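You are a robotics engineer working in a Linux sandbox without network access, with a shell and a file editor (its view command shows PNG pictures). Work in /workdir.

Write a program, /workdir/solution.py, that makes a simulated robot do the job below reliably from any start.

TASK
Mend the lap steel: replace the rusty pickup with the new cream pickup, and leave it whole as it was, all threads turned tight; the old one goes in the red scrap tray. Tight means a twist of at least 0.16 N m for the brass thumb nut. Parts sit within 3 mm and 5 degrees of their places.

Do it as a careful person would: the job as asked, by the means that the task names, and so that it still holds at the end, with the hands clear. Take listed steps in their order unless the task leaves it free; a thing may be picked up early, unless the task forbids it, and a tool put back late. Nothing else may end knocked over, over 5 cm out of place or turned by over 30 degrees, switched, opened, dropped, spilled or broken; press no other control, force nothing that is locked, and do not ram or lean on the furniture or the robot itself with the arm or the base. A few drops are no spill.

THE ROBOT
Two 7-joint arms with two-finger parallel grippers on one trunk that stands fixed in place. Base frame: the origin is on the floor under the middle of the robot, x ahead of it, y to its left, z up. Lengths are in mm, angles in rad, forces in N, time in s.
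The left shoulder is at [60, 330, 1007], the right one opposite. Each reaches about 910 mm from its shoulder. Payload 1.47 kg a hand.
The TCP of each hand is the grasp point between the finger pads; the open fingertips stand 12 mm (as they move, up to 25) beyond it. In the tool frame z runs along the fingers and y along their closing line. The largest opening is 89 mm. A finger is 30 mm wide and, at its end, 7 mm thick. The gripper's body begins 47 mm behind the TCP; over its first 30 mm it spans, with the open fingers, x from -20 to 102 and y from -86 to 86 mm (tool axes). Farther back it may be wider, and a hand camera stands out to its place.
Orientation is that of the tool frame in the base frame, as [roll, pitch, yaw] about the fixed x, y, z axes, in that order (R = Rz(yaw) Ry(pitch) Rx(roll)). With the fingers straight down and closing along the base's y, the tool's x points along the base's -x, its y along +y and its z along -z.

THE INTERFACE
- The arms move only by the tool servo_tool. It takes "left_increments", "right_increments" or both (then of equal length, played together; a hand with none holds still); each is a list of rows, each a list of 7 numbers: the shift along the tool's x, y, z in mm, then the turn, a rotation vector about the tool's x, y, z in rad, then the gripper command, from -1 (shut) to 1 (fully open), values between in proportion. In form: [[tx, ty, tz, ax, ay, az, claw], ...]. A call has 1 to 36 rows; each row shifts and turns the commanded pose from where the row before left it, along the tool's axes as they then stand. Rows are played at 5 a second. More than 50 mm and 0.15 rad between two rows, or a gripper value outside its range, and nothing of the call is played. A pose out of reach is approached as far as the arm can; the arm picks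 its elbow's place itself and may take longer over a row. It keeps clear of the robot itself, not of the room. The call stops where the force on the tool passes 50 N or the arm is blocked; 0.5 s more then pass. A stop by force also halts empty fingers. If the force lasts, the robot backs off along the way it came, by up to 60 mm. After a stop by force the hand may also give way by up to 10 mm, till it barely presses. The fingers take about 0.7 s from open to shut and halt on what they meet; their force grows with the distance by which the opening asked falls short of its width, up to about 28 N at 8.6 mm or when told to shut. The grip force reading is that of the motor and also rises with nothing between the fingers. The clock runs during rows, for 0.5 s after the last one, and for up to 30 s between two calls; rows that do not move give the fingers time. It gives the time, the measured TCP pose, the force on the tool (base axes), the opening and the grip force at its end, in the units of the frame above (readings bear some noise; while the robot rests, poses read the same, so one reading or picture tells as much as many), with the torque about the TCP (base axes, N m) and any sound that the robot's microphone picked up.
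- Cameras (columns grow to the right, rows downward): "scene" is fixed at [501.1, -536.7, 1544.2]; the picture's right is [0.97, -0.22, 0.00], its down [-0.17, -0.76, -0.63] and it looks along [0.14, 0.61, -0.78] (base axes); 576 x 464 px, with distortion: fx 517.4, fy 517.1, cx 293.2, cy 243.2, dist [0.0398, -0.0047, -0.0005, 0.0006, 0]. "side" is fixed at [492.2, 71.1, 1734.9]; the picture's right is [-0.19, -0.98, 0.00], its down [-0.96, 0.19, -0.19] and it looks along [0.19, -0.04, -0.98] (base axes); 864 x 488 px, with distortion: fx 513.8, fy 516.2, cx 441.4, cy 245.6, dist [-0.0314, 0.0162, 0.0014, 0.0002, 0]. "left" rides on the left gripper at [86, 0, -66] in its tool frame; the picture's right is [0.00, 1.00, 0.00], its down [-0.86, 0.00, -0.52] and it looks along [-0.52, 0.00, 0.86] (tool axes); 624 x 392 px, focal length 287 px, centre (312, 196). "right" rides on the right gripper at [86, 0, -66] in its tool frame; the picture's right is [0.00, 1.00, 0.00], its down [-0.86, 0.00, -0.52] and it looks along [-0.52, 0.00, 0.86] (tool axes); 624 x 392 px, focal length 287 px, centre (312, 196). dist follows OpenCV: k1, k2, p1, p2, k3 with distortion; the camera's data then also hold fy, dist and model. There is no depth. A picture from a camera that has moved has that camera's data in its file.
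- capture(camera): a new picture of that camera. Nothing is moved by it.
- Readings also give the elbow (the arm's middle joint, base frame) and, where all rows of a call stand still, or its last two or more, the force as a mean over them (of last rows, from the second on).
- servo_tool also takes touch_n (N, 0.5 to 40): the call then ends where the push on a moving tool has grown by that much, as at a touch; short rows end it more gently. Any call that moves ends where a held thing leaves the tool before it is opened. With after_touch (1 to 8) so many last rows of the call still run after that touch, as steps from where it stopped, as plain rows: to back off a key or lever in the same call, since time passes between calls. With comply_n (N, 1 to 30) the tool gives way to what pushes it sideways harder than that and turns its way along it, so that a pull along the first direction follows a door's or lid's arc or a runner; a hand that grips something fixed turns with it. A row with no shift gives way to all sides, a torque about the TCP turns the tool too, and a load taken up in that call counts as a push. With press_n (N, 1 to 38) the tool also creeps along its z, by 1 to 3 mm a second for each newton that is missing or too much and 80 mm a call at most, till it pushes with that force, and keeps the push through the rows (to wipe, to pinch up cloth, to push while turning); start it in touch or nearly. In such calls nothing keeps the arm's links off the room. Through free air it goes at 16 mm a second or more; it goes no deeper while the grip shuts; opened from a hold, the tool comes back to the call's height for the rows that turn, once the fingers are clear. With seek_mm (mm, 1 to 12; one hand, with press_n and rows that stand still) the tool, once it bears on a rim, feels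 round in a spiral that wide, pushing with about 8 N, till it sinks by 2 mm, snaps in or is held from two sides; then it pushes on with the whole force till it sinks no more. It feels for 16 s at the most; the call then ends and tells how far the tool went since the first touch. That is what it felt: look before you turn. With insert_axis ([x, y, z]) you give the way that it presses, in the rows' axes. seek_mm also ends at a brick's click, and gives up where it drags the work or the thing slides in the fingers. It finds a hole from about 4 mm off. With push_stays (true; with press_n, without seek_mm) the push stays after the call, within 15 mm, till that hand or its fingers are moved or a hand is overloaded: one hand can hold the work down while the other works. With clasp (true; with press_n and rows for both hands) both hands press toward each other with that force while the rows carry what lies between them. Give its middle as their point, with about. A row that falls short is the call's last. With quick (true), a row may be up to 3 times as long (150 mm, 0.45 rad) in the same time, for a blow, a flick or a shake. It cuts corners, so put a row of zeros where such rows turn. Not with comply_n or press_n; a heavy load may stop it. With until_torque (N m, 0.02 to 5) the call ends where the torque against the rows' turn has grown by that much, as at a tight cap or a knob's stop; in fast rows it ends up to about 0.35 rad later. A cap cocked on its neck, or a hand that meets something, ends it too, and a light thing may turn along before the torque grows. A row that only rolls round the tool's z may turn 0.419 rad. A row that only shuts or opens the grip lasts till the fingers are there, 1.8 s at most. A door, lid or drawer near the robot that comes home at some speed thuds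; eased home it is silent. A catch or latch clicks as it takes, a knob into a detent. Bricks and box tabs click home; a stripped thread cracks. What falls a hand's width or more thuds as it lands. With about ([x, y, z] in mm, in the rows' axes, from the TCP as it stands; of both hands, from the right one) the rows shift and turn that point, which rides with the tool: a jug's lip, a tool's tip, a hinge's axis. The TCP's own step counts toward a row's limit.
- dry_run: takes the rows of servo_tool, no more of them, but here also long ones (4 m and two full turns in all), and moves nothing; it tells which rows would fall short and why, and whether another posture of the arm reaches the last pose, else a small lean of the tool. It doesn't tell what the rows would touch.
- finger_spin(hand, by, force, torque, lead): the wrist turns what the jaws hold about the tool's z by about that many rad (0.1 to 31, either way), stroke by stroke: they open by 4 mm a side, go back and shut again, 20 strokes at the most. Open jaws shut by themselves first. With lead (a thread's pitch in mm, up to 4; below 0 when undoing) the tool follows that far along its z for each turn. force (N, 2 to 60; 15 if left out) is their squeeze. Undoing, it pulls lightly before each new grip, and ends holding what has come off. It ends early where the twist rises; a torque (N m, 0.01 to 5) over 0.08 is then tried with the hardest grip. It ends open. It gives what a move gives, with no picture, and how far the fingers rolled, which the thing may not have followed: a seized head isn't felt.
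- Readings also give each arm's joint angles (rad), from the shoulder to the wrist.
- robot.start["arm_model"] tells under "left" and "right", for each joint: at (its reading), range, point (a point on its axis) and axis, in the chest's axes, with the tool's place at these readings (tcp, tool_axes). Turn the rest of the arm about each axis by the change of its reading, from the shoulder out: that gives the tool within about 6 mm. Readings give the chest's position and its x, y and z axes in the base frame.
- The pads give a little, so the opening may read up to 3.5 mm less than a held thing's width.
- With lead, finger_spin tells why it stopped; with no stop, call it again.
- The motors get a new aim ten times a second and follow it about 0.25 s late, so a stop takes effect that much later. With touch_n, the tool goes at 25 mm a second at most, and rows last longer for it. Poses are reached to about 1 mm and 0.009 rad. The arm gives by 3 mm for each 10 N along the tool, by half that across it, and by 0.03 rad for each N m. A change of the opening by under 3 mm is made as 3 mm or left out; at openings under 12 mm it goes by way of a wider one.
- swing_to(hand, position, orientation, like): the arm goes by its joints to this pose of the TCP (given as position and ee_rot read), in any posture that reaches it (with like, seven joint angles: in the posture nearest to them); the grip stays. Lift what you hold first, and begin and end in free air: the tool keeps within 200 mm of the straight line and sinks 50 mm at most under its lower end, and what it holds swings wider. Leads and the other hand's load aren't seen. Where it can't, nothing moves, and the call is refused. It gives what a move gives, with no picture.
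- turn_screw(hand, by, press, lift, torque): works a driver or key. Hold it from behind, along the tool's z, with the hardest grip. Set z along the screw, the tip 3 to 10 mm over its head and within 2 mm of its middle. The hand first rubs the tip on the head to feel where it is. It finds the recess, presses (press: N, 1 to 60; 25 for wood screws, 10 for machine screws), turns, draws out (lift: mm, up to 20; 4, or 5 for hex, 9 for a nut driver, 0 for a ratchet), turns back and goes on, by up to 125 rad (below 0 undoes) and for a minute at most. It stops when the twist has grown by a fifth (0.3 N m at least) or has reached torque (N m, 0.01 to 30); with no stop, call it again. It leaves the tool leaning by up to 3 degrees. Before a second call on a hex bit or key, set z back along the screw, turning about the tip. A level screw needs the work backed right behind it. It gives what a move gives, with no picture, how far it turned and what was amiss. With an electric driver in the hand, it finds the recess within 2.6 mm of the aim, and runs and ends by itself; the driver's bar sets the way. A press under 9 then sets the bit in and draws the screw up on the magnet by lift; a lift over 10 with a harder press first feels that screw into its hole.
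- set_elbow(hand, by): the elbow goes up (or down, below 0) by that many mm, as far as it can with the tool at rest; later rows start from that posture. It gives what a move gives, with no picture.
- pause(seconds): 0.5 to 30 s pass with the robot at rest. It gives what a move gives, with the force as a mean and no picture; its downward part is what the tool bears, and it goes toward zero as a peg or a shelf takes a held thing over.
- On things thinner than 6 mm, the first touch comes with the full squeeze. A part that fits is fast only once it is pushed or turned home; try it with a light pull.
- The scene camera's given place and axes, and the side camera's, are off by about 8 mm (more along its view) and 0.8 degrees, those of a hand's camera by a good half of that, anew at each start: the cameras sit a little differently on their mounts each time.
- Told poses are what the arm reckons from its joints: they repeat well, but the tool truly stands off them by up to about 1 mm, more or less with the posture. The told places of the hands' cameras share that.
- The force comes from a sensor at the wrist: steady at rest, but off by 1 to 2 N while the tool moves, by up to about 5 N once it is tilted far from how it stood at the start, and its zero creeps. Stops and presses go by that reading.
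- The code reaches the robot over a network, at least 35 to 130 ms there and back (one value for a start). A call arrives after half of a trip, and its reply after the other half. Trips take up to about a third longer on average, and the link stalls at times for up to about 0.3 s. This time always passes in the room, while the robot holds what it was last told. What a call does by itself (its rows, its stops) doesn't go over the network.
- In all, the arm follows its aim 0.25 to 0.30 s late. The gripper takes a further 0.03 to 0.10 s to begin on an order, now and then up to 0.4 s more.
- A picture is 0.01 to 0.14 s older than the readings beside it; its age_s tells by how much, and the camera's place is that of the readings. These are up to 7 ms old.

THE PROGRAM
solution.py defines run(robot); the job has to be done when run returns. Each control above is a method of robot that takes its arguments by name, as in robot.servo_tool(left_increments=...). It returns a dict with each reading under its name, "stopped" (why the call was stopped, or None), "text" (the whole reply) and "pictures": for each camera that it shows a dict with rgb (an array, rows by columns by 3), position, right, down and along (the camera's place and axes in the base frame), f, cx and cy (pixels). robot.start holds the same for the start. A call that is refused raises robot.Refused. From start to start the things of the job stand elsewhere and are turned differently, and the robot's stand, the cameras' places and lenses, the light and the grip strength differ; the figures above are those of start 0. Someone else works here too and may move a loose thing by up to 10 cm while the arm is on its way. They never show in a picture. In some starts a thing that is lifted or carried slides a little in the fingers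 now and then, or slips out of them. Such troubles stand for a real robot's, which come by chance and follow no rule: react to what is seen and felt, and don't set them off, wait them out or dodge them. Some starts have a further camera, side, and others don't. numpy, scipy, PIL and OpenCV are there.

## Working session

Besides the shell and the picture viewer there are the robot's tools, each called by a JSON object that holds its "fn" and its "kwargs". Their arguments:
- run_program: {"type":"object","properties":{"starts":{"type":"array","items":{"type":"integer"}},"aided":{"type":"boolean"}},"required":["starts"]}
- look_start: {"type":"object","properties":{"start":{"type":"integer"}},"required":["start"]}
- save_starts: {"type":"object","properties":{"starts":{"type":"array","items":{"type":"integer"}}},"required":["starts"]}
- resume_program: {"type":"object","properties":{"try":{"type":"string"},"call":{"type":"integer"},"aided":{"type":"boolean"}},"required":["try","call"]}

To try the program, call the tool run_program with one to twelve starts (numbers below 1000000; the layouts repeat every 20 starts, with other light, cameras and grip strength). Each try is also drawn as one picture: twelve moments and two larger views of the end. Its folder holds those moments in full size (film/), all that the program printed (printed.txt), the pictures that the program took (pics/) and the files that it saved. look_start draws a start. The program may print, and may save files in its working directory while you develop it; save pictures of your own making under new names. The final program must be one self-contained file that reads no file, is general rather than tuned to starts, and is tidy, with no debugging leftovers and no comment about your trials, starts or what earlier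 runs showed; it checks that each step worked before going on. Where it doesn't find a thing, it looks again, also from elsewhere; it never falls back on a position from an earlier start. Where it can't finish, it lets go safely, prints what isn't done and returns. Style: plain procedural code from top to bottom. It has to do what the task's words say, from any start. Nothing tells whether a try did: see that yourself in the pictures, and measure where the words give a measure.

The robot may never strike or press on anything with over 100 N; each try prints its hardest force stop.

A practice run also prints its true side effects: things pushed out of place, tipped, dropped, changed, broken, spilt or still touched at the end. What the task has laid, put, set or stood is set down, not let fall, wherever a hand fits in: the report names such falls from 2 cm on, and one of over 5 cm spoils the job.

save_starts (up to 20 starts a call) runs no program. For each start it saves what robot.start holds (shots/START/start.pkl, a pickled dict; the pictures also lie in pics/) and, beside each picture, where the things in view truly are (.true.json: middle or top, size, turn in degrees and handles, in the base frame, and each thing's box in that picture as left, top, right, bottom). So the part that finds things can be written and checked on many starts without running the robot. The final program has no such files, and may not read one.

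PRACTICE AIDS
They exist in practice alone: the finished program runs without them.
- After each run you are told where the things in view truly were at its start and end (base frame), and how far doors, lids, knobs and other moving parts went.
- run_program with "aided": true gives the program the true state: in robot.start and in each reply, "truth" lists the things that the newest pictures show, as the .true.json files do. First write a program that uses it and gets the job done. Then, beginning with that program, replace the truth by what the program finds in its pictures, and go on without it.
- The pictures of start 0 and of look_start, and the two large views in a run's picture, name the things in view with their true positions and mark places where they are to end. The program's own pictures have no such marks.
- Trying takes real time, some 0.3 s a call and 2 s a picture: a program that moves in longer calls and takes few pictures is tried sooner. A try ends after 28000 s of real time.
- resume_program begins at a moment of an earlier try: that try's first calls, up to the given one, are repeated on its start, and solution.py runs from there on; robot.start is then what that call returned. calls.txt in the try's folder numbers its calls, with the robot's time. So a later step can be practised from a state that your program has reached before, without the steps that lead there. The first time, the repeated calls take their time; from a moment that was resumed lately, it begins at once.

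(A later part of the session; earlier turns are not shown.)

View /workdir/v/all0.png

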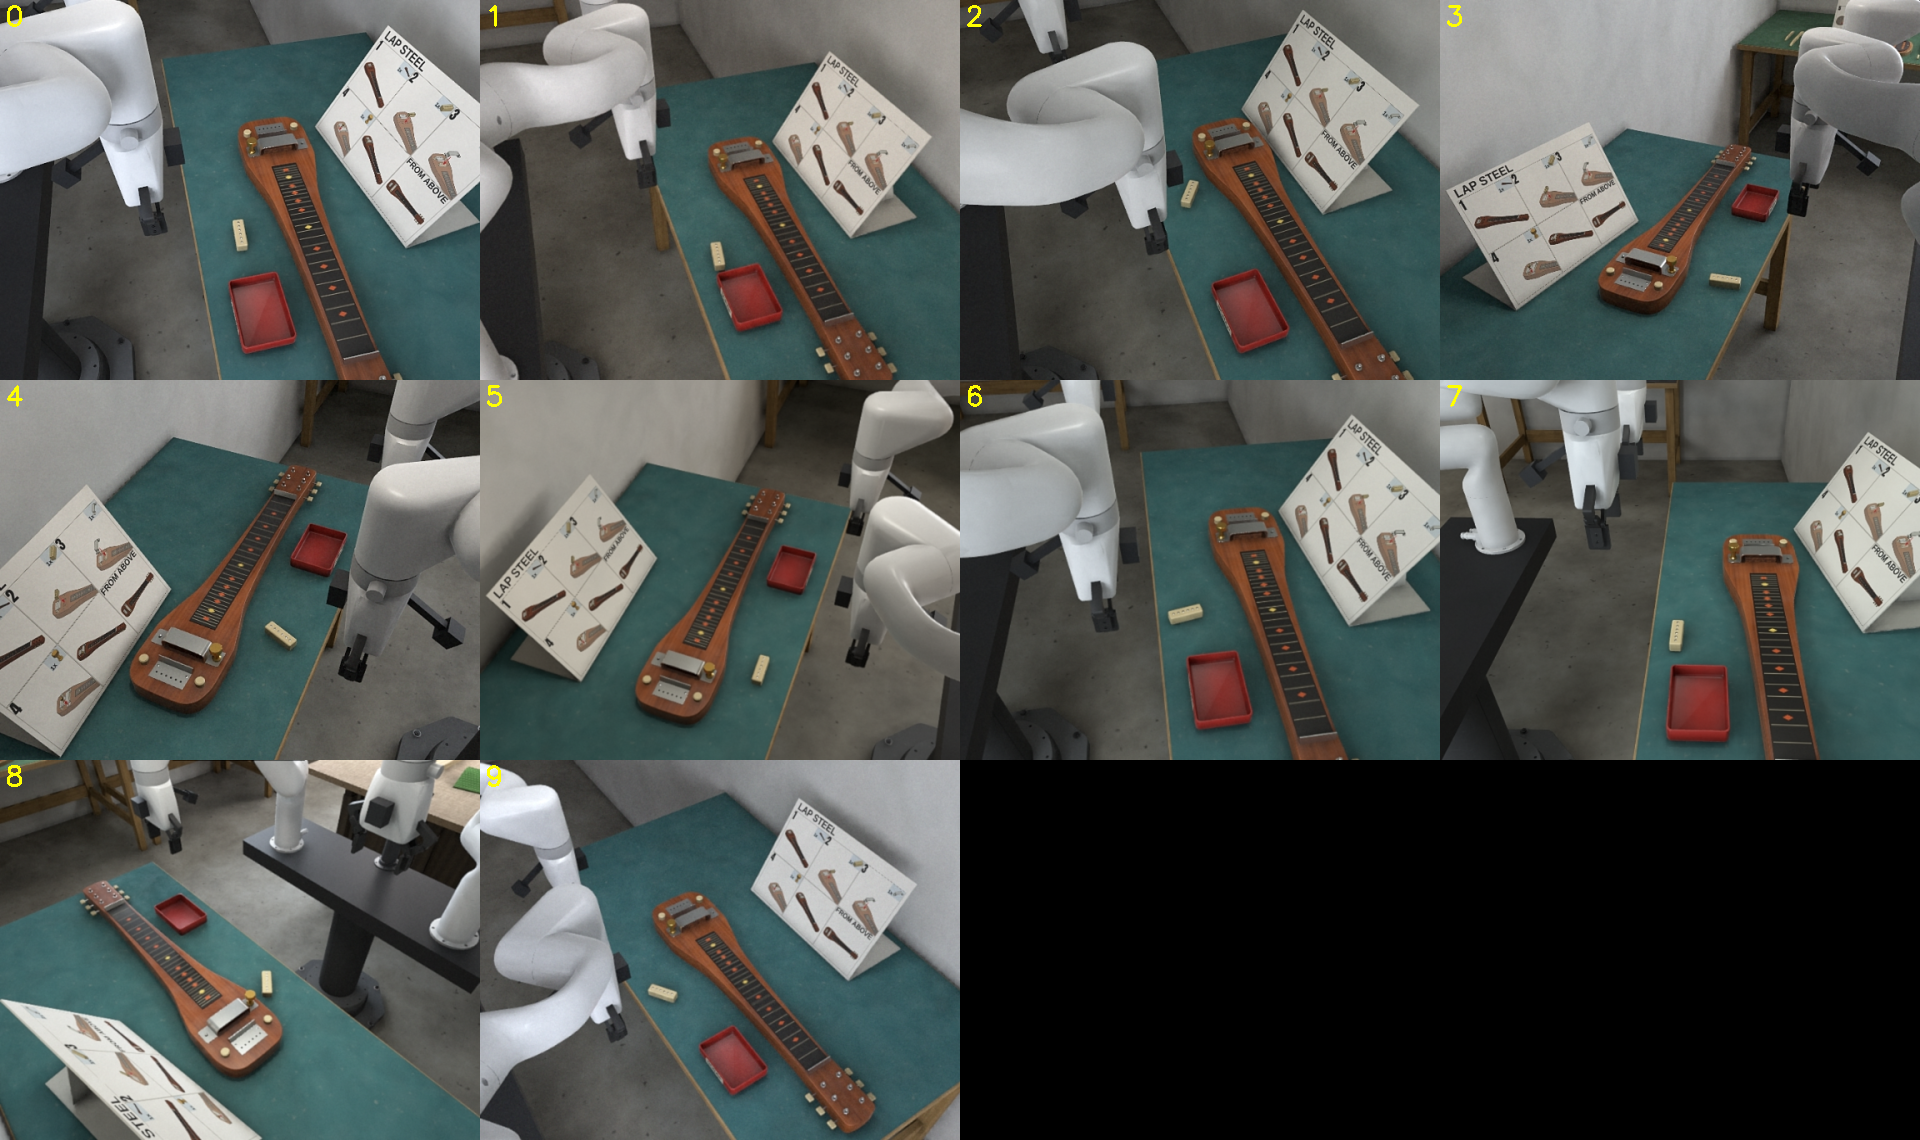

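View /workdir/v/all1.png

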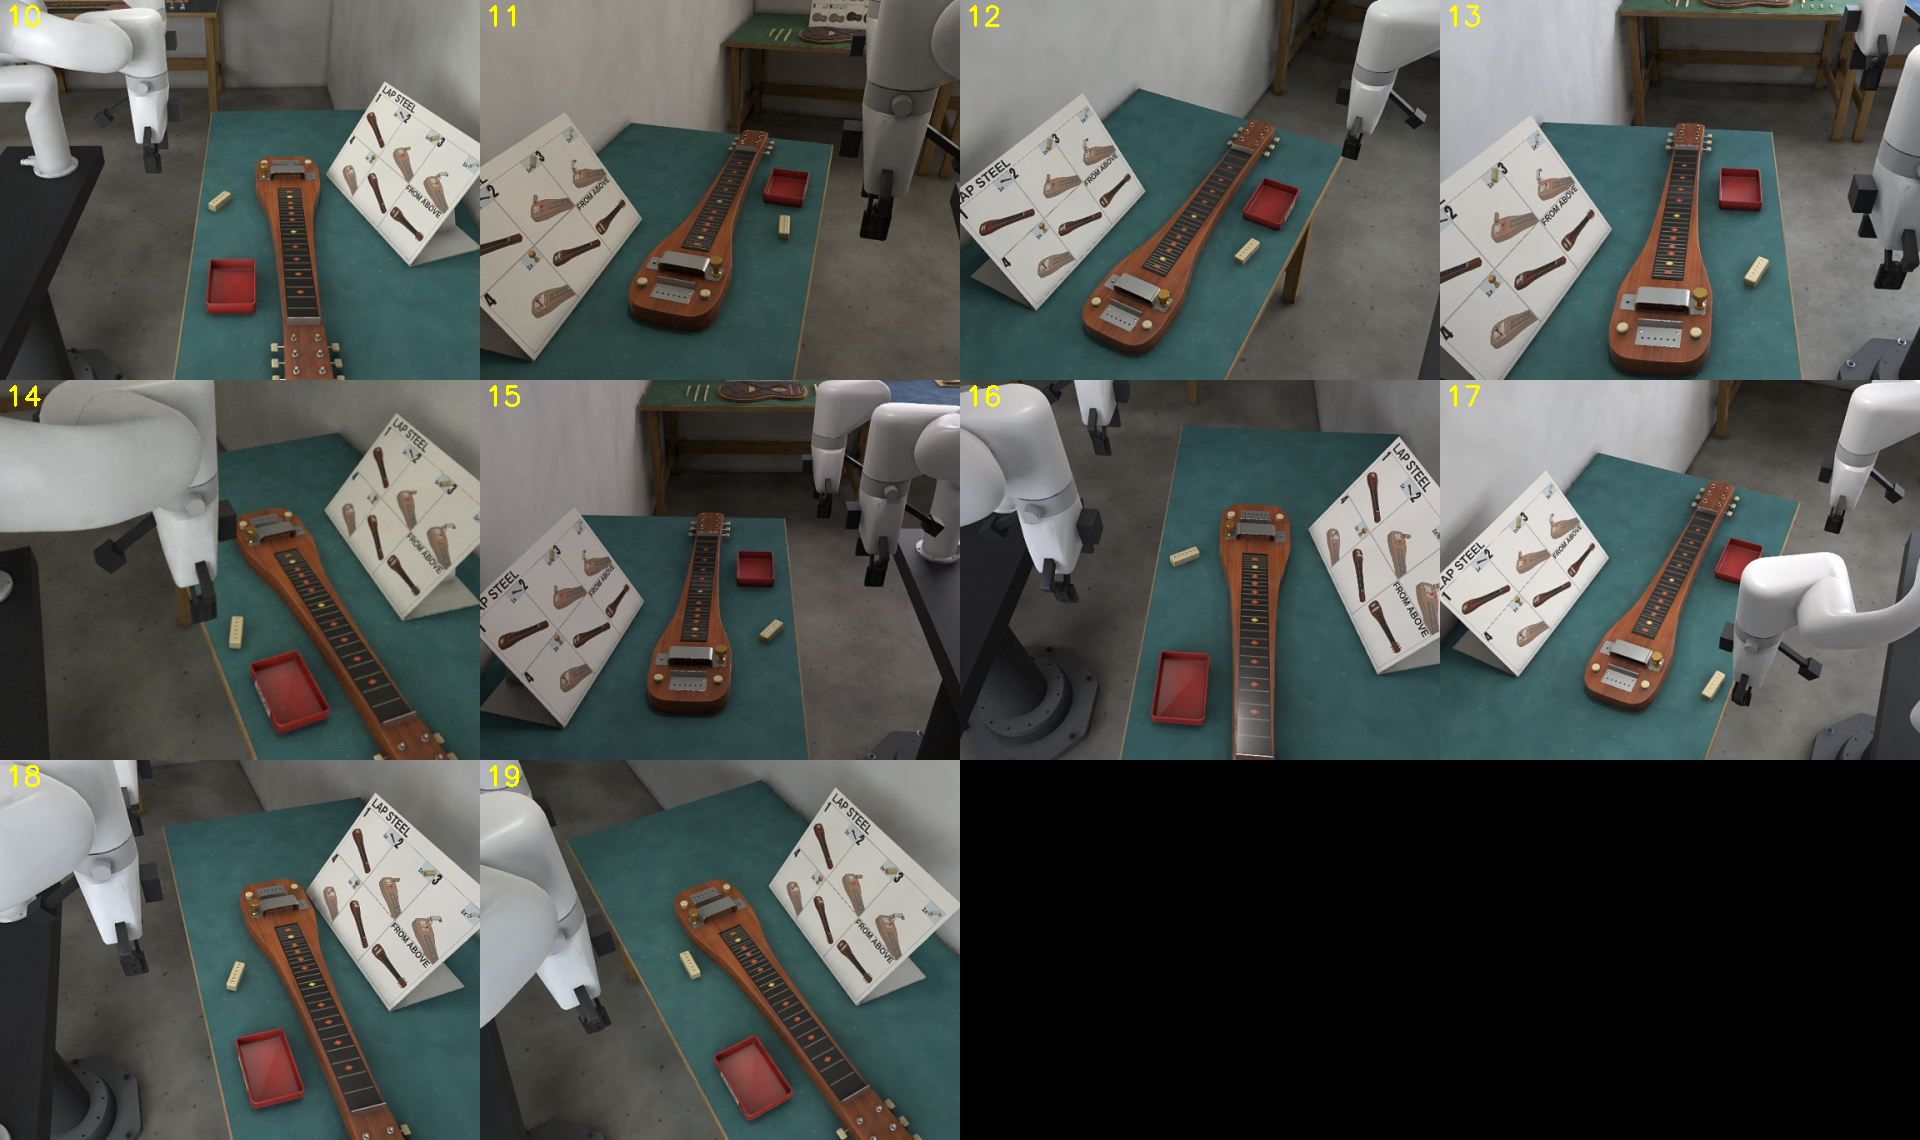

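```bash
cd /workdir; mkdir -p dev; cat > dev/base.py <<'E'
import numpy as np, cv2, pickle
from scipy.spatial.transform import Rotation as Rot
np.set_printoptions(precision=2, suppress=True, linewidth=170)
S={}
def note(r):
    S['r']=r; return r
def pose(h):
    r=S['r']; return np.array(r[h+'_position'],float), Rot.from_euler('xyz',r[h+'_ee_rot']).as_matrix()
def down(yaw=0,tilt=0):
    return Rot.from_euler('z',yaw,degrees=True).as_matrix()@np.diag([-1.,1,-1])@Rot.from_euler('y',tilt,degrees=True).as_matrix()
def rows_to(h,p,R,claw,step=40,astep=0.14):
    p0,R0=pose(h)
    rv=Rot.from_matrix(R0.T@R).as_rotvec()
    n=int(max(1,np.ceil(np.linalg.norm(p-p0)/step),np.ceil(np.linalg.norm(rv)/astep)))
    rows=[];Rc=R0
    for i in range(n):
        rows.append([*(Rc.T@(p-p0)/n),*(rv/n),claw]); Rc=Rc@Rot.from_rotvec(rv/n).as_matrix()
    return [[float(x) for x in r] for r in rows]
def claw(mm): return float(np.clip(mm/89*2-1,-1,1))
def servo(h,rows,**k):
    return note(S['robot'].servo_tool(**{h+'_increments':rows},**k))
def go(h,p,R=None,c=None,step=40,still=0,**k):
    if R is None: R=pose(h)[1]
    if c is not None: S[h+'c']=claw(c)
    c=S.get(h+'c',1.0)
    rows=rows_to(h,np.array(p,float),R,c,step)+[[0,0,0,0,0,0,c]]*still
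    while rows:
        r=servo(h,rows[:36],**k); rows=rows[36:]
        if r['stopped']: break
    show(h,'go %s'%np.array(p))
    return r
def show(h,tag=''):
    r=S['r']
    print(tag,'t',r['t'],'p',r[h+'_position'],'rot',r[h+'_ee_rot'],'F',r[h+'_ft_force'],'M',r[h+'_moment'],'op',r[h+'_opening'],r[h+'_gripper_force'],'STOP' if r.get('stopped') else '',r.get('stopped') or '')
def truth(r=None):
    r=r or S['r']
    return {t['name']:t for t in r.get('truth',[])}
def snap(cam,name=None):
    r=S['robot'].capture(camera=cam)
    pic=r['pictures'][cam]
    if name: pickle.dump({'pic':pic,'truth':r.get('truth'),'r':{k:v for k,v in S['r'].items() if k not in('pictures',)}},open(name+'.pkl','wb'))
    return pic
E
cat > dev/e1.py <<'E'
def run(robot):
    S['robot']=robot; note(robot.start)
    print(robot.start['truth'])
    h='left'
    r=go(h,[600,200,950],down()); print(r.keys(), r['text'], list(r.get('pictures',{})))
    snap(h,'a0')
    go(h,[700,200,880],down()); snap(h,'a1')
    go(h,[671,200,850],down()); snap(h,'a2')
    go(h,[735,200,850],down()); snap(h,'a3')
    go(h,[735,200,860],down(-90)); snap(h,'a4')
    go(h,[735,200,900],down(0));
    go(h,[735,200,860],down(90)); snap(h,'a5')
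    go(h,[700,200,950],down(0));
    go(h,[760,130,960],down(0,-30)); snap(h,'a6')
    go(h,[780,30,960],down(0,-30)); snap(h,'a7')
    go(h,[780,220,960],down(0,-30)); snap(h,'a8')
    go(h,[600,100,950],down(0));
    go(h,[594,-16,810],down(0)); snap(h,'a9')
    r=robot.capture(camera='left'); print(r.keys(), r['text'])
E
cat dev/base.py dev/e1.py > solution.py
```

```text
(no output)
```

{"fn": "run_program", "kwargs": {"starts": [0], "aided": true}}

```text
start 0: the program ran to its end; ended at 28 s after 24 calls; force stops 0; side effects: none; picture: runs/002_start0/film.png
truly, at the start (base frame, mm): new cream pickup middle [594.0, -16.0, 751.0], turned 176.0 degrees; chrome hand rest middle [735.0, 200.0, 794.0], turned -90.0 degrees; brass thumb nut middle [671.0, 200.0, 803.0], turned -90.0 degrees; rusty pickup middle [735.0, 200.0, 783.0], turned -90.0 degrees; scrap top [595.0, -200.0, 744.0], turned -90.0 degrees; red scrap tray middle [595.0, -200.0, 755.0], turned -90.0 degrees; lap steel guitar middle [735.0, -82.0, 768.0], turned -90.0 degrees
truly, at the end (base frame, mm): new cream pickup middle [594.0, -16.0, 751.0], turned 176.0 degrees; chrome hand rest middle [735.0, 200.0, 794.0], turned -90.0 degrees; brass thumb nut middle [671.0, 200.0, 803.0], turned -90.0 degrees; rusty pickup middle [735.0, 200.0, 783.0], turned -90.0 degrees; scrap top [595.0, -200.0, 744.0], turned -90.0 degrees; lap steel guitar middle [735.0, -82.0, 768.0], turned -90.0 degrees; red scrap tray middle [595.0, -200.0, 755.0], turned -90.0 degrees; leaflet middle [995.0, 100.0, 873.0], turned -81.0 degrees
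_force', 'right_joint angles', 'right_elbow', "left joints allow a turn about the tool's z of", 'chest position', 'chest axes', 'truth', 'pictures']) t: 2.9
left_position: [599.4, 200.5, 950.5]
left_ee_rot: [-3.141, 0.0, 3.141]
left_ft_force: [0.2, -0.1, 0.4]
left_moment: [0.01, 0.03, 0.0]
left_opening: 88.8
left_gripper_force: 0.1
left_joint angles: [0.56, 0.314, -0.374, 1.71, 0.124, 1.14, -2.991]
left_elbow: [186.0, 273.1, 1269.9]
right_position: [445.0, -127.3, 1048.5]
right_ee_rot: [-3.14, 0.0, 3.142]
right_ft_force: [-0.4, 0.0, 0.3]
right_moment: [0.01, -0.08, 0.0]
right_opening: 88.8
right_gripper_force: 0.0
right_joint angles: [0.817, -0.157, -0.305, 1.969, -0.049, 1.325, -2.615]
right_elbow: [74.0, -337.9, 1304.0]
left joints allow a turn about the tool's z of: [0.0, -6.283]
chest position: [-0.1, 0.0, 1007.0]
chest axes: [[1.0, 0.0, 0.0], [0.0, 1.0, 0.0], [0.0, 0.0, 1.0]] []
go [700 200 880] t 4.5 p [700.1, 200.3, 878.9] rot [-3.141, -0.003, 3.141] F [0.3, 0.3, -0.2] M [-0.04, 0.05, -0.01] op 88.8 0.0  
go [671 200 850] t 6.4 p [672.3, 199.4, 850.0] rot [-3.141, -0.002, 3.141] F [0.5, 0.1, 0.2] M [-0.01, 0.07, 0.0] op 88.8 0.1  
go [735 200 850] t 7.6 p [734.5, 200.6, 850.3] rot [3.141, 0.005, -3.141] F [0.5, 0.4, 0.1] M [-0.05, 0.07, 0.0] op 88.8 0.1  
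go [735 200 860] t 10.2 p [734.4, 198.4, 853.9] rot [3.138, 0.007, 2.604] F [0.4, 0.2, 0.3] M [-0.03, 0.07, -0.01] op 88.8 0.0  
go [735 200 900] t 11.7 p [734.6, 199.5, 899.7] rot [3.14, -0.002, 3.138] F [0.1, 0.0, 0.3] M [0.01, 0.02, -0.01] op 88.8 0.1  
go [735 200 860] t 15.5 p [735.5, 202.9, 860.3] rot [3.137, 0.002, -1.567] F [0.1, 0.0, 0.3] M [0.01, 0.02, 0.0] op 88.8 0.1  
go [700 200 950] t 18.6 p [699.6, 200.1, 950.2] rot [-3.14, 0.007, -3.14] F [0.2, 0.1, 0.4] M [-0.01, 0.04, 0.0] op 88.8 0.1  
go [760 130 960] t 20.0 p [759.9, 129.5, 960.4] rot [3.135, 0.515, -3.141] F [0.5, 0.2, 0.5] M [-0.03, 0.09, -0.03] op 88.8 0.1  
go [780  30 960] t 22.1 p [780.8, 30.6, 959.7] rot [-3.14, 0.525, 3.14] F [0.1, 0.1, 0.5] M [-0.02, 0.06, -0.02] op 88.8 0.1  
go [780 220 960] t 23.7 p [779.0, 219.5, 959.7] rot [-3.138, 0.527, 3.134] F [0.3, -0.6, 0.0] M [0.06, 0.06, 0.01] op 88.8 0.0  
go [600 100 950] t 26.4 p [601.6, 99.0, 950.5] rot [-3.14, -0.002, -3.138] F [0.4, 0.0, 0.2] M [0.0, 0.06, -0.01] op 88.8 0.0  
go [594 -16 810] t 28.0 p [594.8, -16.5, 810.2] rot [3.14, 0.0, -3.136] F [0.1, -0.1, 0.8] M [0.02, 0.02, 0.0] op 88.8 0.0  
dict_keys(['stopped', 'text', 'taken', 'truth', 'pictures']) taken
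```

```bash
cd /workdir; ls -R runs | head -80; cat runs/002_start0/printed.txt | cut -c1-1500 | head -5; cat runs/002_start0/calls.txt
```

```text
runs:
002_start0

runs/002_start0:
a0.pkl
a1.pkl
a2.pkl
a3.pkl
a4.pkl
a5.pkl
a6.pkl
a7.pkl
a8.pkl
a9.pkl
calls.txt
film
film.png
pics
printed.txt
solution.py

runs/002_start0/film:
00_0s.png
01_0s.png
02_6s.png
03_6s.png
04_12s.png
05_12s.png
06_19s.png
07_19s.png
08_24s.png
09_24s.png
10_28s.png
11_28s.png

runs/002_start0/pics:
000_left.json
000_left.png
000_right.json
000_right.png
000_scene.json
000_scene.png
000_side.json
000_side.png
002_left.json
002_left.png
004_left.json
004_left.png
007_left.json
007_left.png
009_left.json
009_left.png
011_left.json
011_left.png
015_left.json
015_left.png
019_left.json
019_left.png
021_left.json
021_left.png
024_left.json
024_left.png
027_left.json
027_left.png
028_left.json
028_left.png
[{'name': 'new cream pickup', 'centre': [594.0, -16.0, 751.0], 'size': [24.0, 72.0, 22.0], 'yaw': 176.0, 'tilt': 0, 'foot_top_z': [740.0, 762.0]}, {'name': 'chrome hand rest', 'centre': [735.0, 200.0, 794.0], 'size': [36.0, 150.0, 25.0], 'yaw': -90.0, 'tilt': 0, 'foot_top_z': [782.0, 807.0]}, {'name': 'brass thumb nut', 'centre': [671.0, 200.0, 803.0], 'size': [24.0, 24.0, 38.0], 'yaw': -90.0, 'tilt': 0, 'foot_top_z': [784.0, 821.0]}, {'name': 'rusty pickup', 'centre': [735.0, 200.0, 783.0], 'size': [24.0, 72.0, 22.0], 'yaw': -90.0, 'tilt': 0, 'foot_top_z': [772.0, 794.0]}, {'name': 'scrap', 'top': [595.0, -200.0, 744.0], 'size': [134.0, 94.0], 'yaw': -90.0}, {'name': 'red scrap tray', 'centre': [595.0, -200.0, 755.0], 'size': [140.0, 100.0, 30.0], 'yaw': -90.0, 'tilt': 0, 'foot_top_z': [740.0, 770.0]}, {'name': 'lap steel guitar', 'centre': [735.0, -82.0, 768.0], 'size': [793.0, 172.0, 56.0], 'yaw':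 -90.0, 'tilt': 0, 'foot_top_z': [740.0, 796.0]}]
go [600 200 950] t 2.9 p [599.4, 200.5, 950.5] rot [-3.141, 0.0, 3.141] F [0.2, -0.1, 0.4] M [0.01, 0.03, 0.0] op 88.8 0.1  
dict_keys(['stopped', 'text', 't', 'left_position', 'left_ee_rot', 'left_ft_force', 'left_moment', 'left_opening', 'left_gripper_force', 'left_joint angles', 'left_elbow', 'right_position', 'right_ee_rot', 'right_ft_force', 'right_moment', 'right_opening', 'right_gripper_force', 'right_joint angles', 'right_elbow', "left joints allow a turn about the tool's z of", 'chest position', 'chest axes', 'truth', 'pictures']) t: 2.9
left_position: [599.4, 200.5, 950.5]
left_ee_rot: [-3.141, 0.0, 3.141]
1 2.9 s servo_tool
2 2.9 s capture
3 4.5 s servo_tool
4 4.5 s capture
5 6.4 s servo_tool
6 6.4 s capture
7 7.6 s servo_tool
8 7.7 s capture
9 10.2 s servo_tool
10 10.2 s capture
11 11.7 s servo_tool
12 15.5 s servo_tool
13 15.5 s capture
14 18.6 s servo_tool
15 20.0 s servo_tool
16 20.0 s capture
17 22.1 s servo_tool
18 22.1 s capture
19 23.7 s servo_tool
20 23.8 s capture
21 26.4 s servo_tool
22 28.0 s servo_tool
23 28.1 s capture
24 28.1 s capture
```

View /workdir/runs/002_start0/film.png

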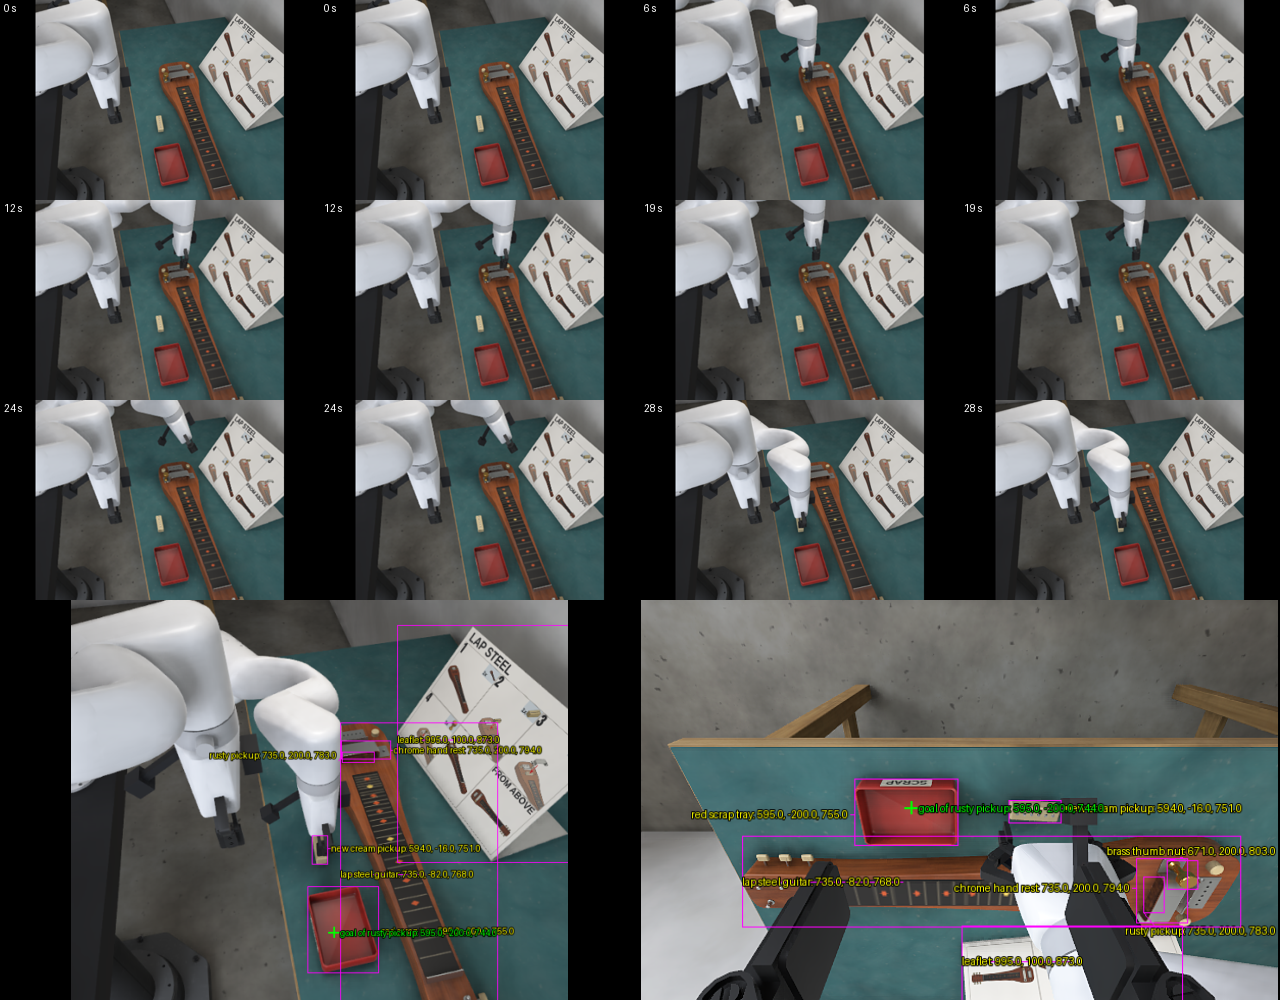

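```bash
cd /workdir; cat > dev/mont.py <<'E'
import sys,pickle,numpy as np,cv2
# usage: mont.py out cols scale files...
out,cols,sc=sys.argv[1],int(sys.argv[2]),float(sys.argv[3])
ims=[]
for f in sys.argv[4:]:
    crop=None
    if ':' in f: f,c=f.split(':'); crop=list(map(int,c.split(',')))
    im=pickle.load(open(f,'rb'))['pic']['rgb'][:,:,::-1] if f.endswith('pkl') else cv2.imread(f)
    if crop: im=im[crop[1]:crop[3],crop[0]:crop[2]]
    im=cv2.resize(im,None,fx=sc,fy=sc,interpolation=cv2.INTER_CUBIC if sc>1 else cv2.INTER_AREA)
    cv2.putText(im,f.replace('runs/','').replace('/pics',''),(5,18),0,0.55,(0,255,255),1)
    ims.append(im)
H=max(i.shape[0] for i in ims);W=max(i.shape[1] for i in ims)
ims=[cv2.copyMakeBorder(i,0,H-i.shape[0],0,W-i.shape[1],0) for i in ims]
while len(ims)%cols: ims.append(ims[0]*0)
cv2.imwrite(out,np.vstack([np.hstack(ims[r:r+cols]) for r in range(0,len(ims),cols)]))
E
R=runs/002_start0; python3 dev/mont.py v/m1.png 2 1.5 $R/a{0,1,2,3,5,9}.pkl; python3 dev/mont.py v/m2.png 1 2 $R/a{6,7}.pkl
```

```text
(no output)
```

View /workdir/v/m1.png

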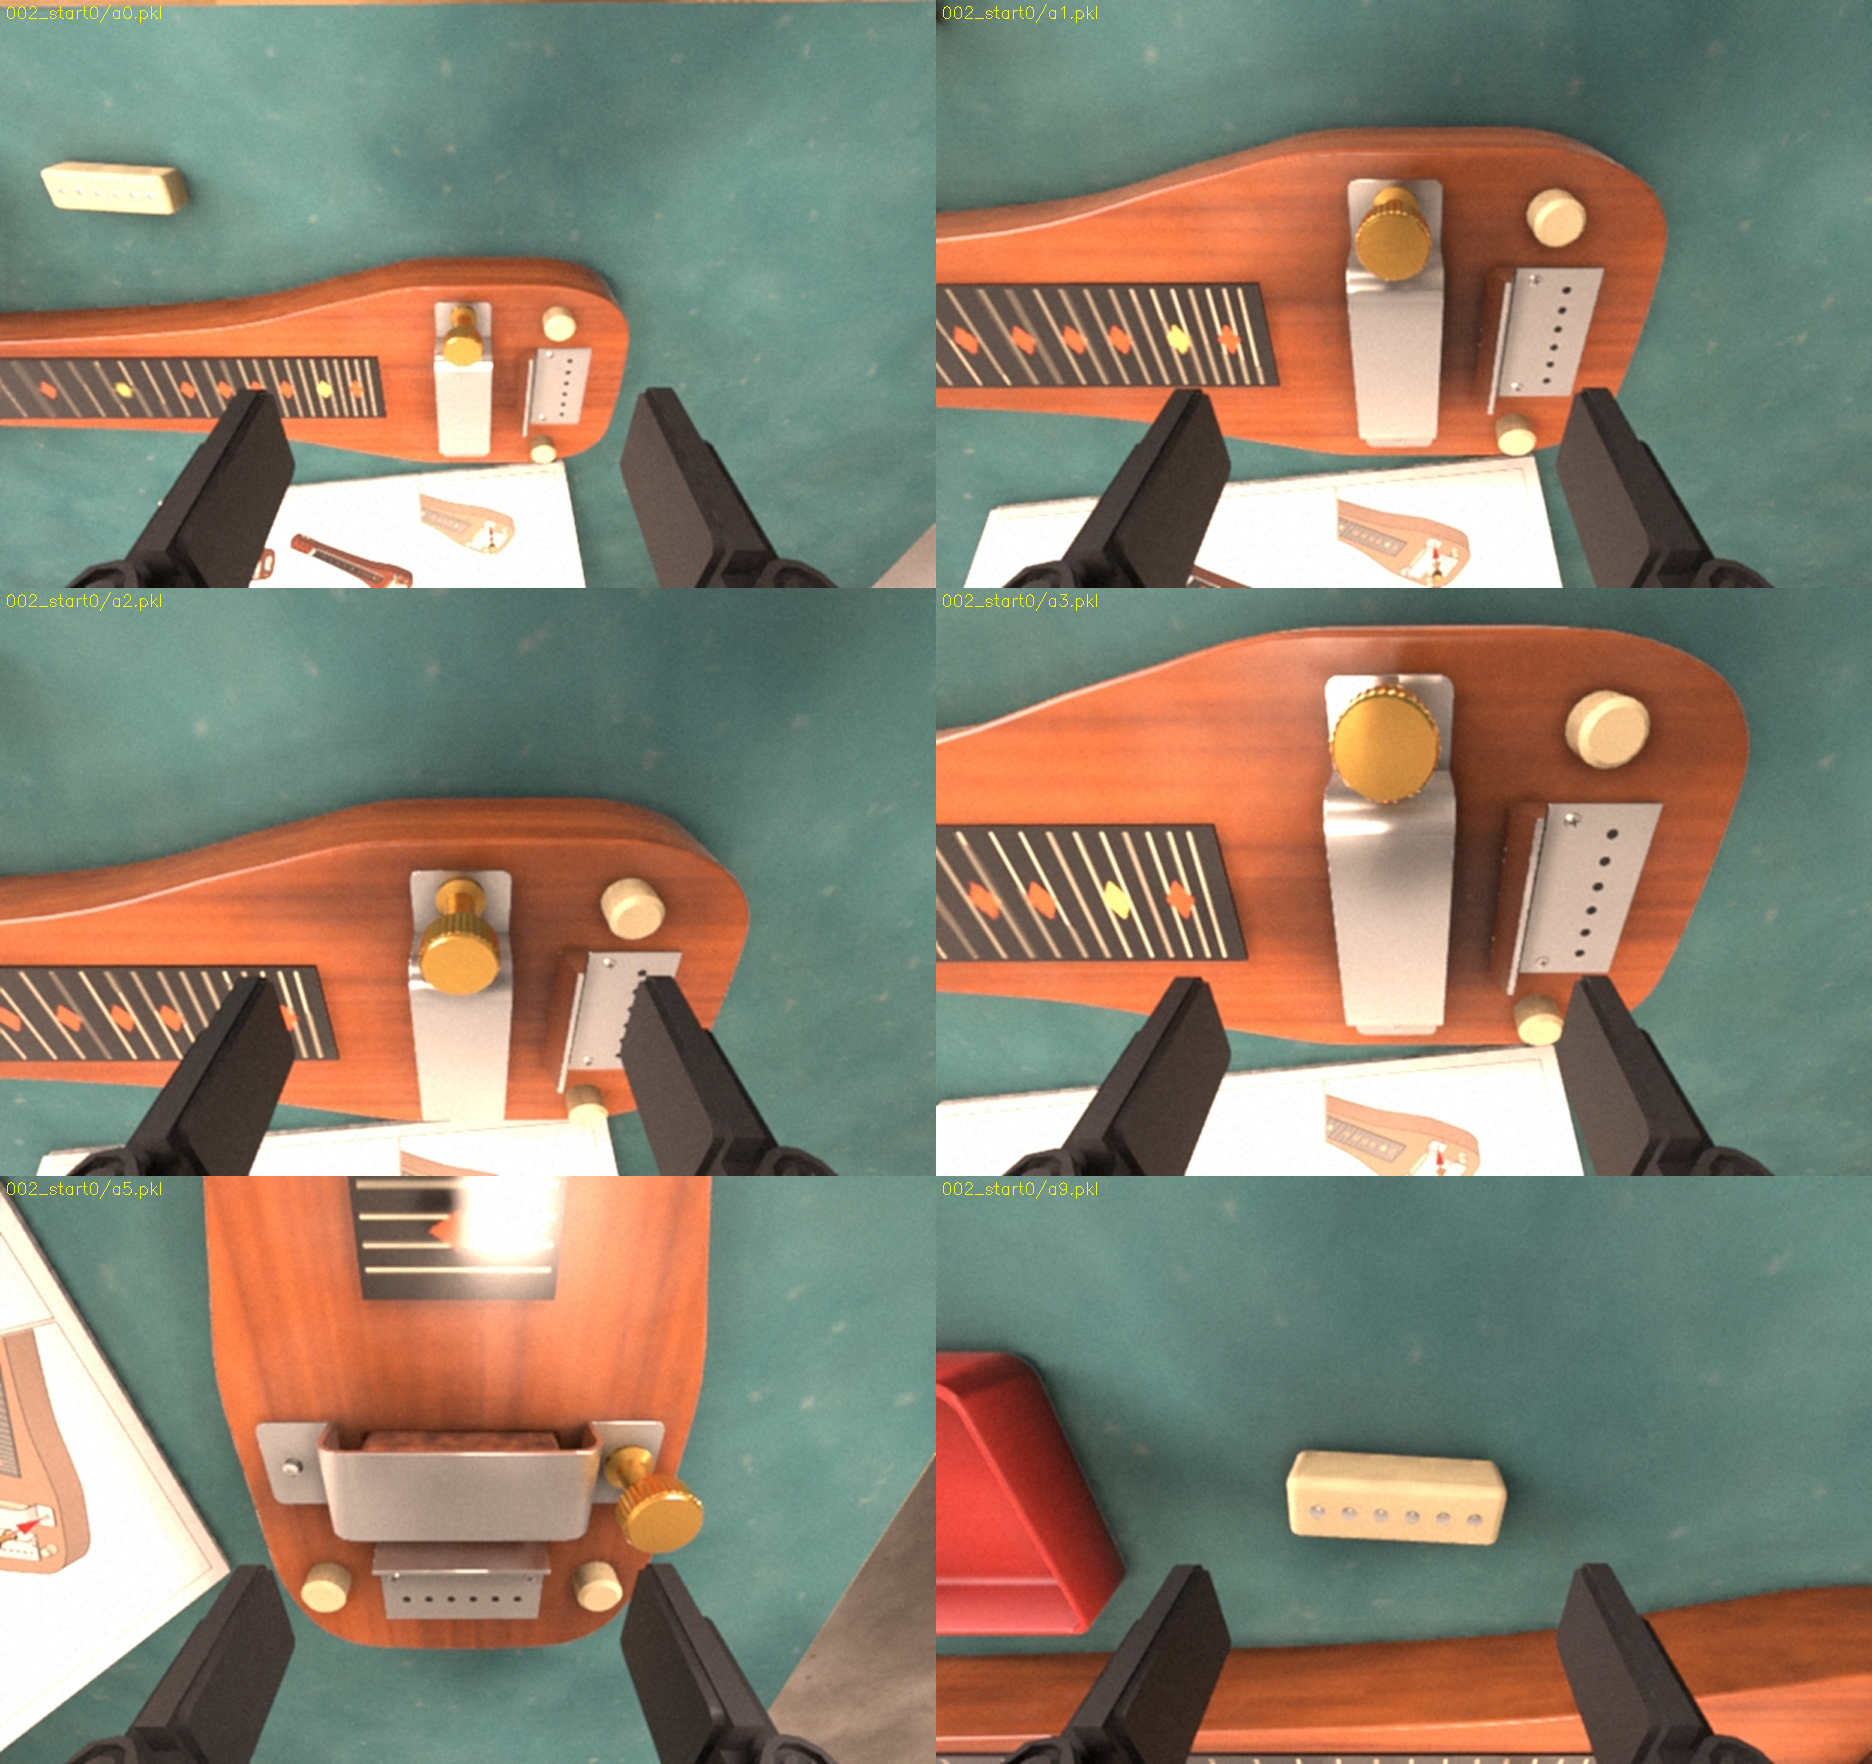

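View /workdir/v/m2.png

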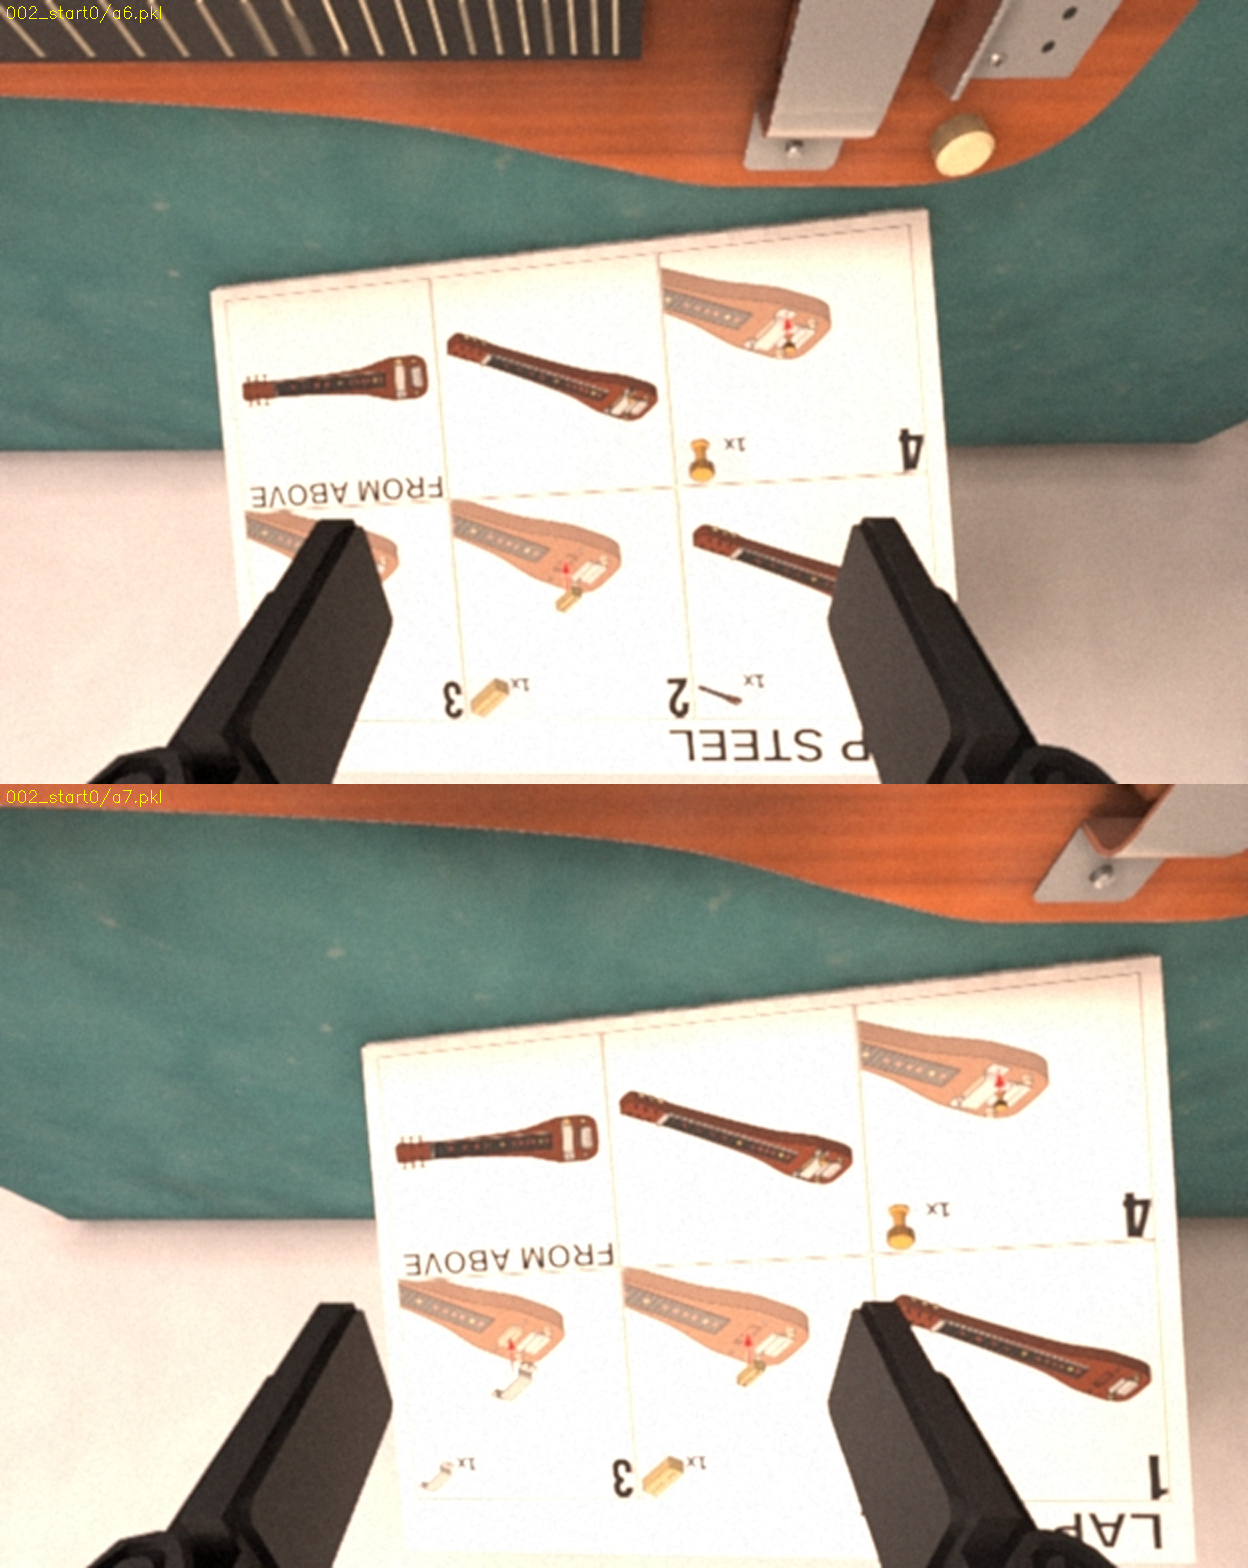

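```bash
cd /workdir; cat > dev/e2.py <<'E'
def run(robot):
    S['robot']=robot; note(robot.start)
    h='left'
    go(h,[671,200,900],down(45))
    for i in range(2):
        servo(h,[[0,0,0,0,0,0,1]]*2); show(h,'zero')
    for i in range(3): go(h,[671,200,900],down(45))
    for d in (0.2,0.2,0.2,0.5,0.5,-0.5,-0.5,-0.2,-0.2,-1,-1,2):
        servo(h,[[d,0,0,0,0,0,1]]); show(h,'dx %s'%d)
    go(h,[671,200,870],down(90),c=40,still=3); snap(h,'b0')
    go(h,[671,200,834],down(90),step=10,touch_n=5)
    go(h,[671,200,834],down(90));snap(h,'b1')
    r=note(robot.finger_spin(hand=h,by=-6.28,lead=-1.0,force=25)); show(h,'spin'); print(r['text'].split('left_position')[0], r['text'].split('chest axes')[1]); print({k:v for k,v in r.items() if not k.startswith(('left_','right_','text','truth','pictures'))})
    snap(h,'b2'); print(truth(robot.capture(camera='scene'))['brass thumb nut'])
    r=note(robot.finger_spin(hand=h,by=-31,lead=-1.0,force=25)); show(h,'spin'); print({k:v for k,v in r.items() if not k.startswith(('left_','right_','text','truth','pictures'))})
    snap(h,'b3'); print(truth(robot.capture(camera='scene'))['brass thumb nut'])
E
cat dev/base.py dev/e2.py > solution.py
```

```text
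(no output)
```

{"fn": "run_program", "kwargs": {"starts": [0], "aided": true}}

```text
start 0: the program ran to its end; ended at 123 s after 29 calls; force stops 0; side effects: none; picture: runs/003_start0/film.png
truly, at the start (base frame, mm): new cream pickup middle [594.0, -16.0, 751.0], turned 176.0 degrees; chrome hand rest middle [735.0, 200.0, 794.0], turned -90.0 degrees; brass thumb nut middle [671.0, 200.0, 803.0], turned -90.0 degrees; rusty pickup middle [735.0, 200.0, 783.0], turned -90.0 degrees; scrap top [595.0, -200.0, 744.0], turned -90.0 degrees; red scrap tray middle [595.0, -200.0, 755.0], turned -90.0 degrees; lap steel guitar middle [735.0, -82.0, 768.0], turned -90.0 degrees
truly, at the end (base frame, mm): new cream pickup middle [594.0, -16.0, 751.0], turned 176.0 degrees; chrome hand rest middle [735.0, 200.0, 794.0], turned -90.0 degrees; brass thumb nut middle [671.0, 200.0, 806.0], turned 169.0 degrees; rusty pickup middle [735.0, 200.0, 783.0], turned -90.0 degrees; scrap top [595.0, -200.0, 744.0], turned -90.0 degrees; lap steel guitar middle [735.0, -81.0, 768.0], turned -90.0 degrees; leaflet middle [995.0, 100.0, 873.0], turned -81.0 degrees; red scrap tray middle [595.0, -200.0, 755.0], turned -90.0 degrees
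9] rot [3.137, 0.0, -2.355] F [0.4, 0.3, 0.3] M [-0.04, 0.06, -0.01] op 88.8 0.0  
dx 0.5 t 10.2 p [670.1, 199.9, 900.4] rot [-3.14, -0.001, -2.359] F [0.2, 0.5, 0.2] M [-0.06, 0.04, 0.01] op 88.8 0.0  
dx 0.5 t 11.1 p [670.1, 199.4, 900.0] rot [-3.141, 0.0, -2.359] F [0.2, 0.1, 0.0] M [-0.01, 0.04, -0.01] op 88.8 0.2  
dx -0.5 t 11.9 p [670.1, 199.4, 900.0] rot [-3.141, 0.0, -2.359] F [0.5, 0.0, 0.1] M [0.01, 0.08, -0.01] op 88.8 0.0  
dx -0.5 t 12.7 p [670.5, 200.3, 899.7] rot [-3.141, 0.0, -2.359] F [0.4, -0.1, 0.1] M [0.01, 0.06, -0.01] op 88.8 0.0  
dx -0.2 t 13.5 p [670.5, 200.3, 899.7] rot [-3.141, 0.0, -2.359] F [0.4, -0.2, 0.2] M [0.04, 0.06, -0.01] op 88.8 0.0  
dx -0.2 t 14.3 p [670.5, 200.3, 899.7] rot [-3.141, 0.0, -2.359] F [0.4, -0.1, 0.1] M [0.01, 0.06, 0.0] op 88.8 0.1  
dx -1 t 15.1 p [671.8, 200.9, 900.0] rot [-3.141, 0.0, -2.359] F [0.3, -0.1, 0.4] M [0.0, 0.04, -0.01] op 88.8 0.1  
dx -1 t 15.9 p [672.0, 202.1, 900.0] rot [-3.141, 0.0, -2.359] F [0.1, -0.3, 0.4] M [0.04, 0.01, 0.0] op 88.8 0.0  
dx 2 t 16.8 p [671.4, 199.8, 899.9] rot [-3.141, 0.0, -2.359] F [0.2, 0.0, 0.3] M [0.0, 0.03, 0.0] op 88.8 0.0  
go [671 200 870] t 19.2 p [670.3, 201.0, 870.1] rot [3.14, -0.002, -1.571] F [0.2, 0.0, 0.4] M [-0.01, 0.04, 0.0] op 39.6 0.1  
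go [671 200 834] t 21.3 p [671.2, 200.0, 834.5] rot [3.14, -0.002, -1.571] F [0.3, -0.2, 0.3] M [0.03, 0.04, -0.01] op 39.6 0.0  
go [671 200 834] t 22.1 p [671.2, 200.1, 833.3] rot [3.14, -0.002, -1.571] F [0.1, 0.0, 0.5] M [0.0, 0.02, 0.0] op 39.6 0.1  
spin t 47.2 p [671.2, 200.1, 834.9] rot [-3.138, -0.003, 1.569] F [0.2, 0.0, 0.4] M [0.0, 0.04, 0.0] op 35.5 0.0  
t: 47.2
 : [[1.0, 0.0, 0.0], [0.0, 1.0, 0.0], [0.0, 0.0, 1.0]]
fingers rolled: -6.283
strokes: 3
{'stopped': None, 't': 47.2, 'chest position': [-0.1, 0.0, 1007.0], 'chest axes': [[1.0, 0.0, 0.0], [0.0, 1.0, 0.0], [0.0, 0.0, 1.0]], 'fingers rolled': -6.283, 'strokes': 3}
{'name': 'brass thumb nut', 'centre': [671.0, 200.0, 804.0], 'size': [24.0, 24.0, 38.0], 'yaw': -90.0, 'tilt': 0, 'foot_top_z': [785.0, 822.0]}
spin t 122.8 p [671.1, 200.4, 838.2] rot [-3.136, -0.004, 2.969] F [0.1, -0.4, 0.2] M [0.07, 0.02, 0.01] op 35.5 0.0  
{'stopped': None, 't': 122.8, 'chest position': [-0.1, 0.0, 1007.0], 'chest axes': [[1.0, 0.0, 0.0], [0.0, 1.0, 0.0], [0.0, 0.0, 1.0]], 'fingers rolled': -17.104, 'strokes': 6}
{'name': 'brass thumb nut', 'centre': [671.0, 200.0, 806.0], 'size': [24.0, 24.0, 38.0], 'yaw': 169.0, 'tilt': 0, 'foot_top_z': [788.0, 825.0]}
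```

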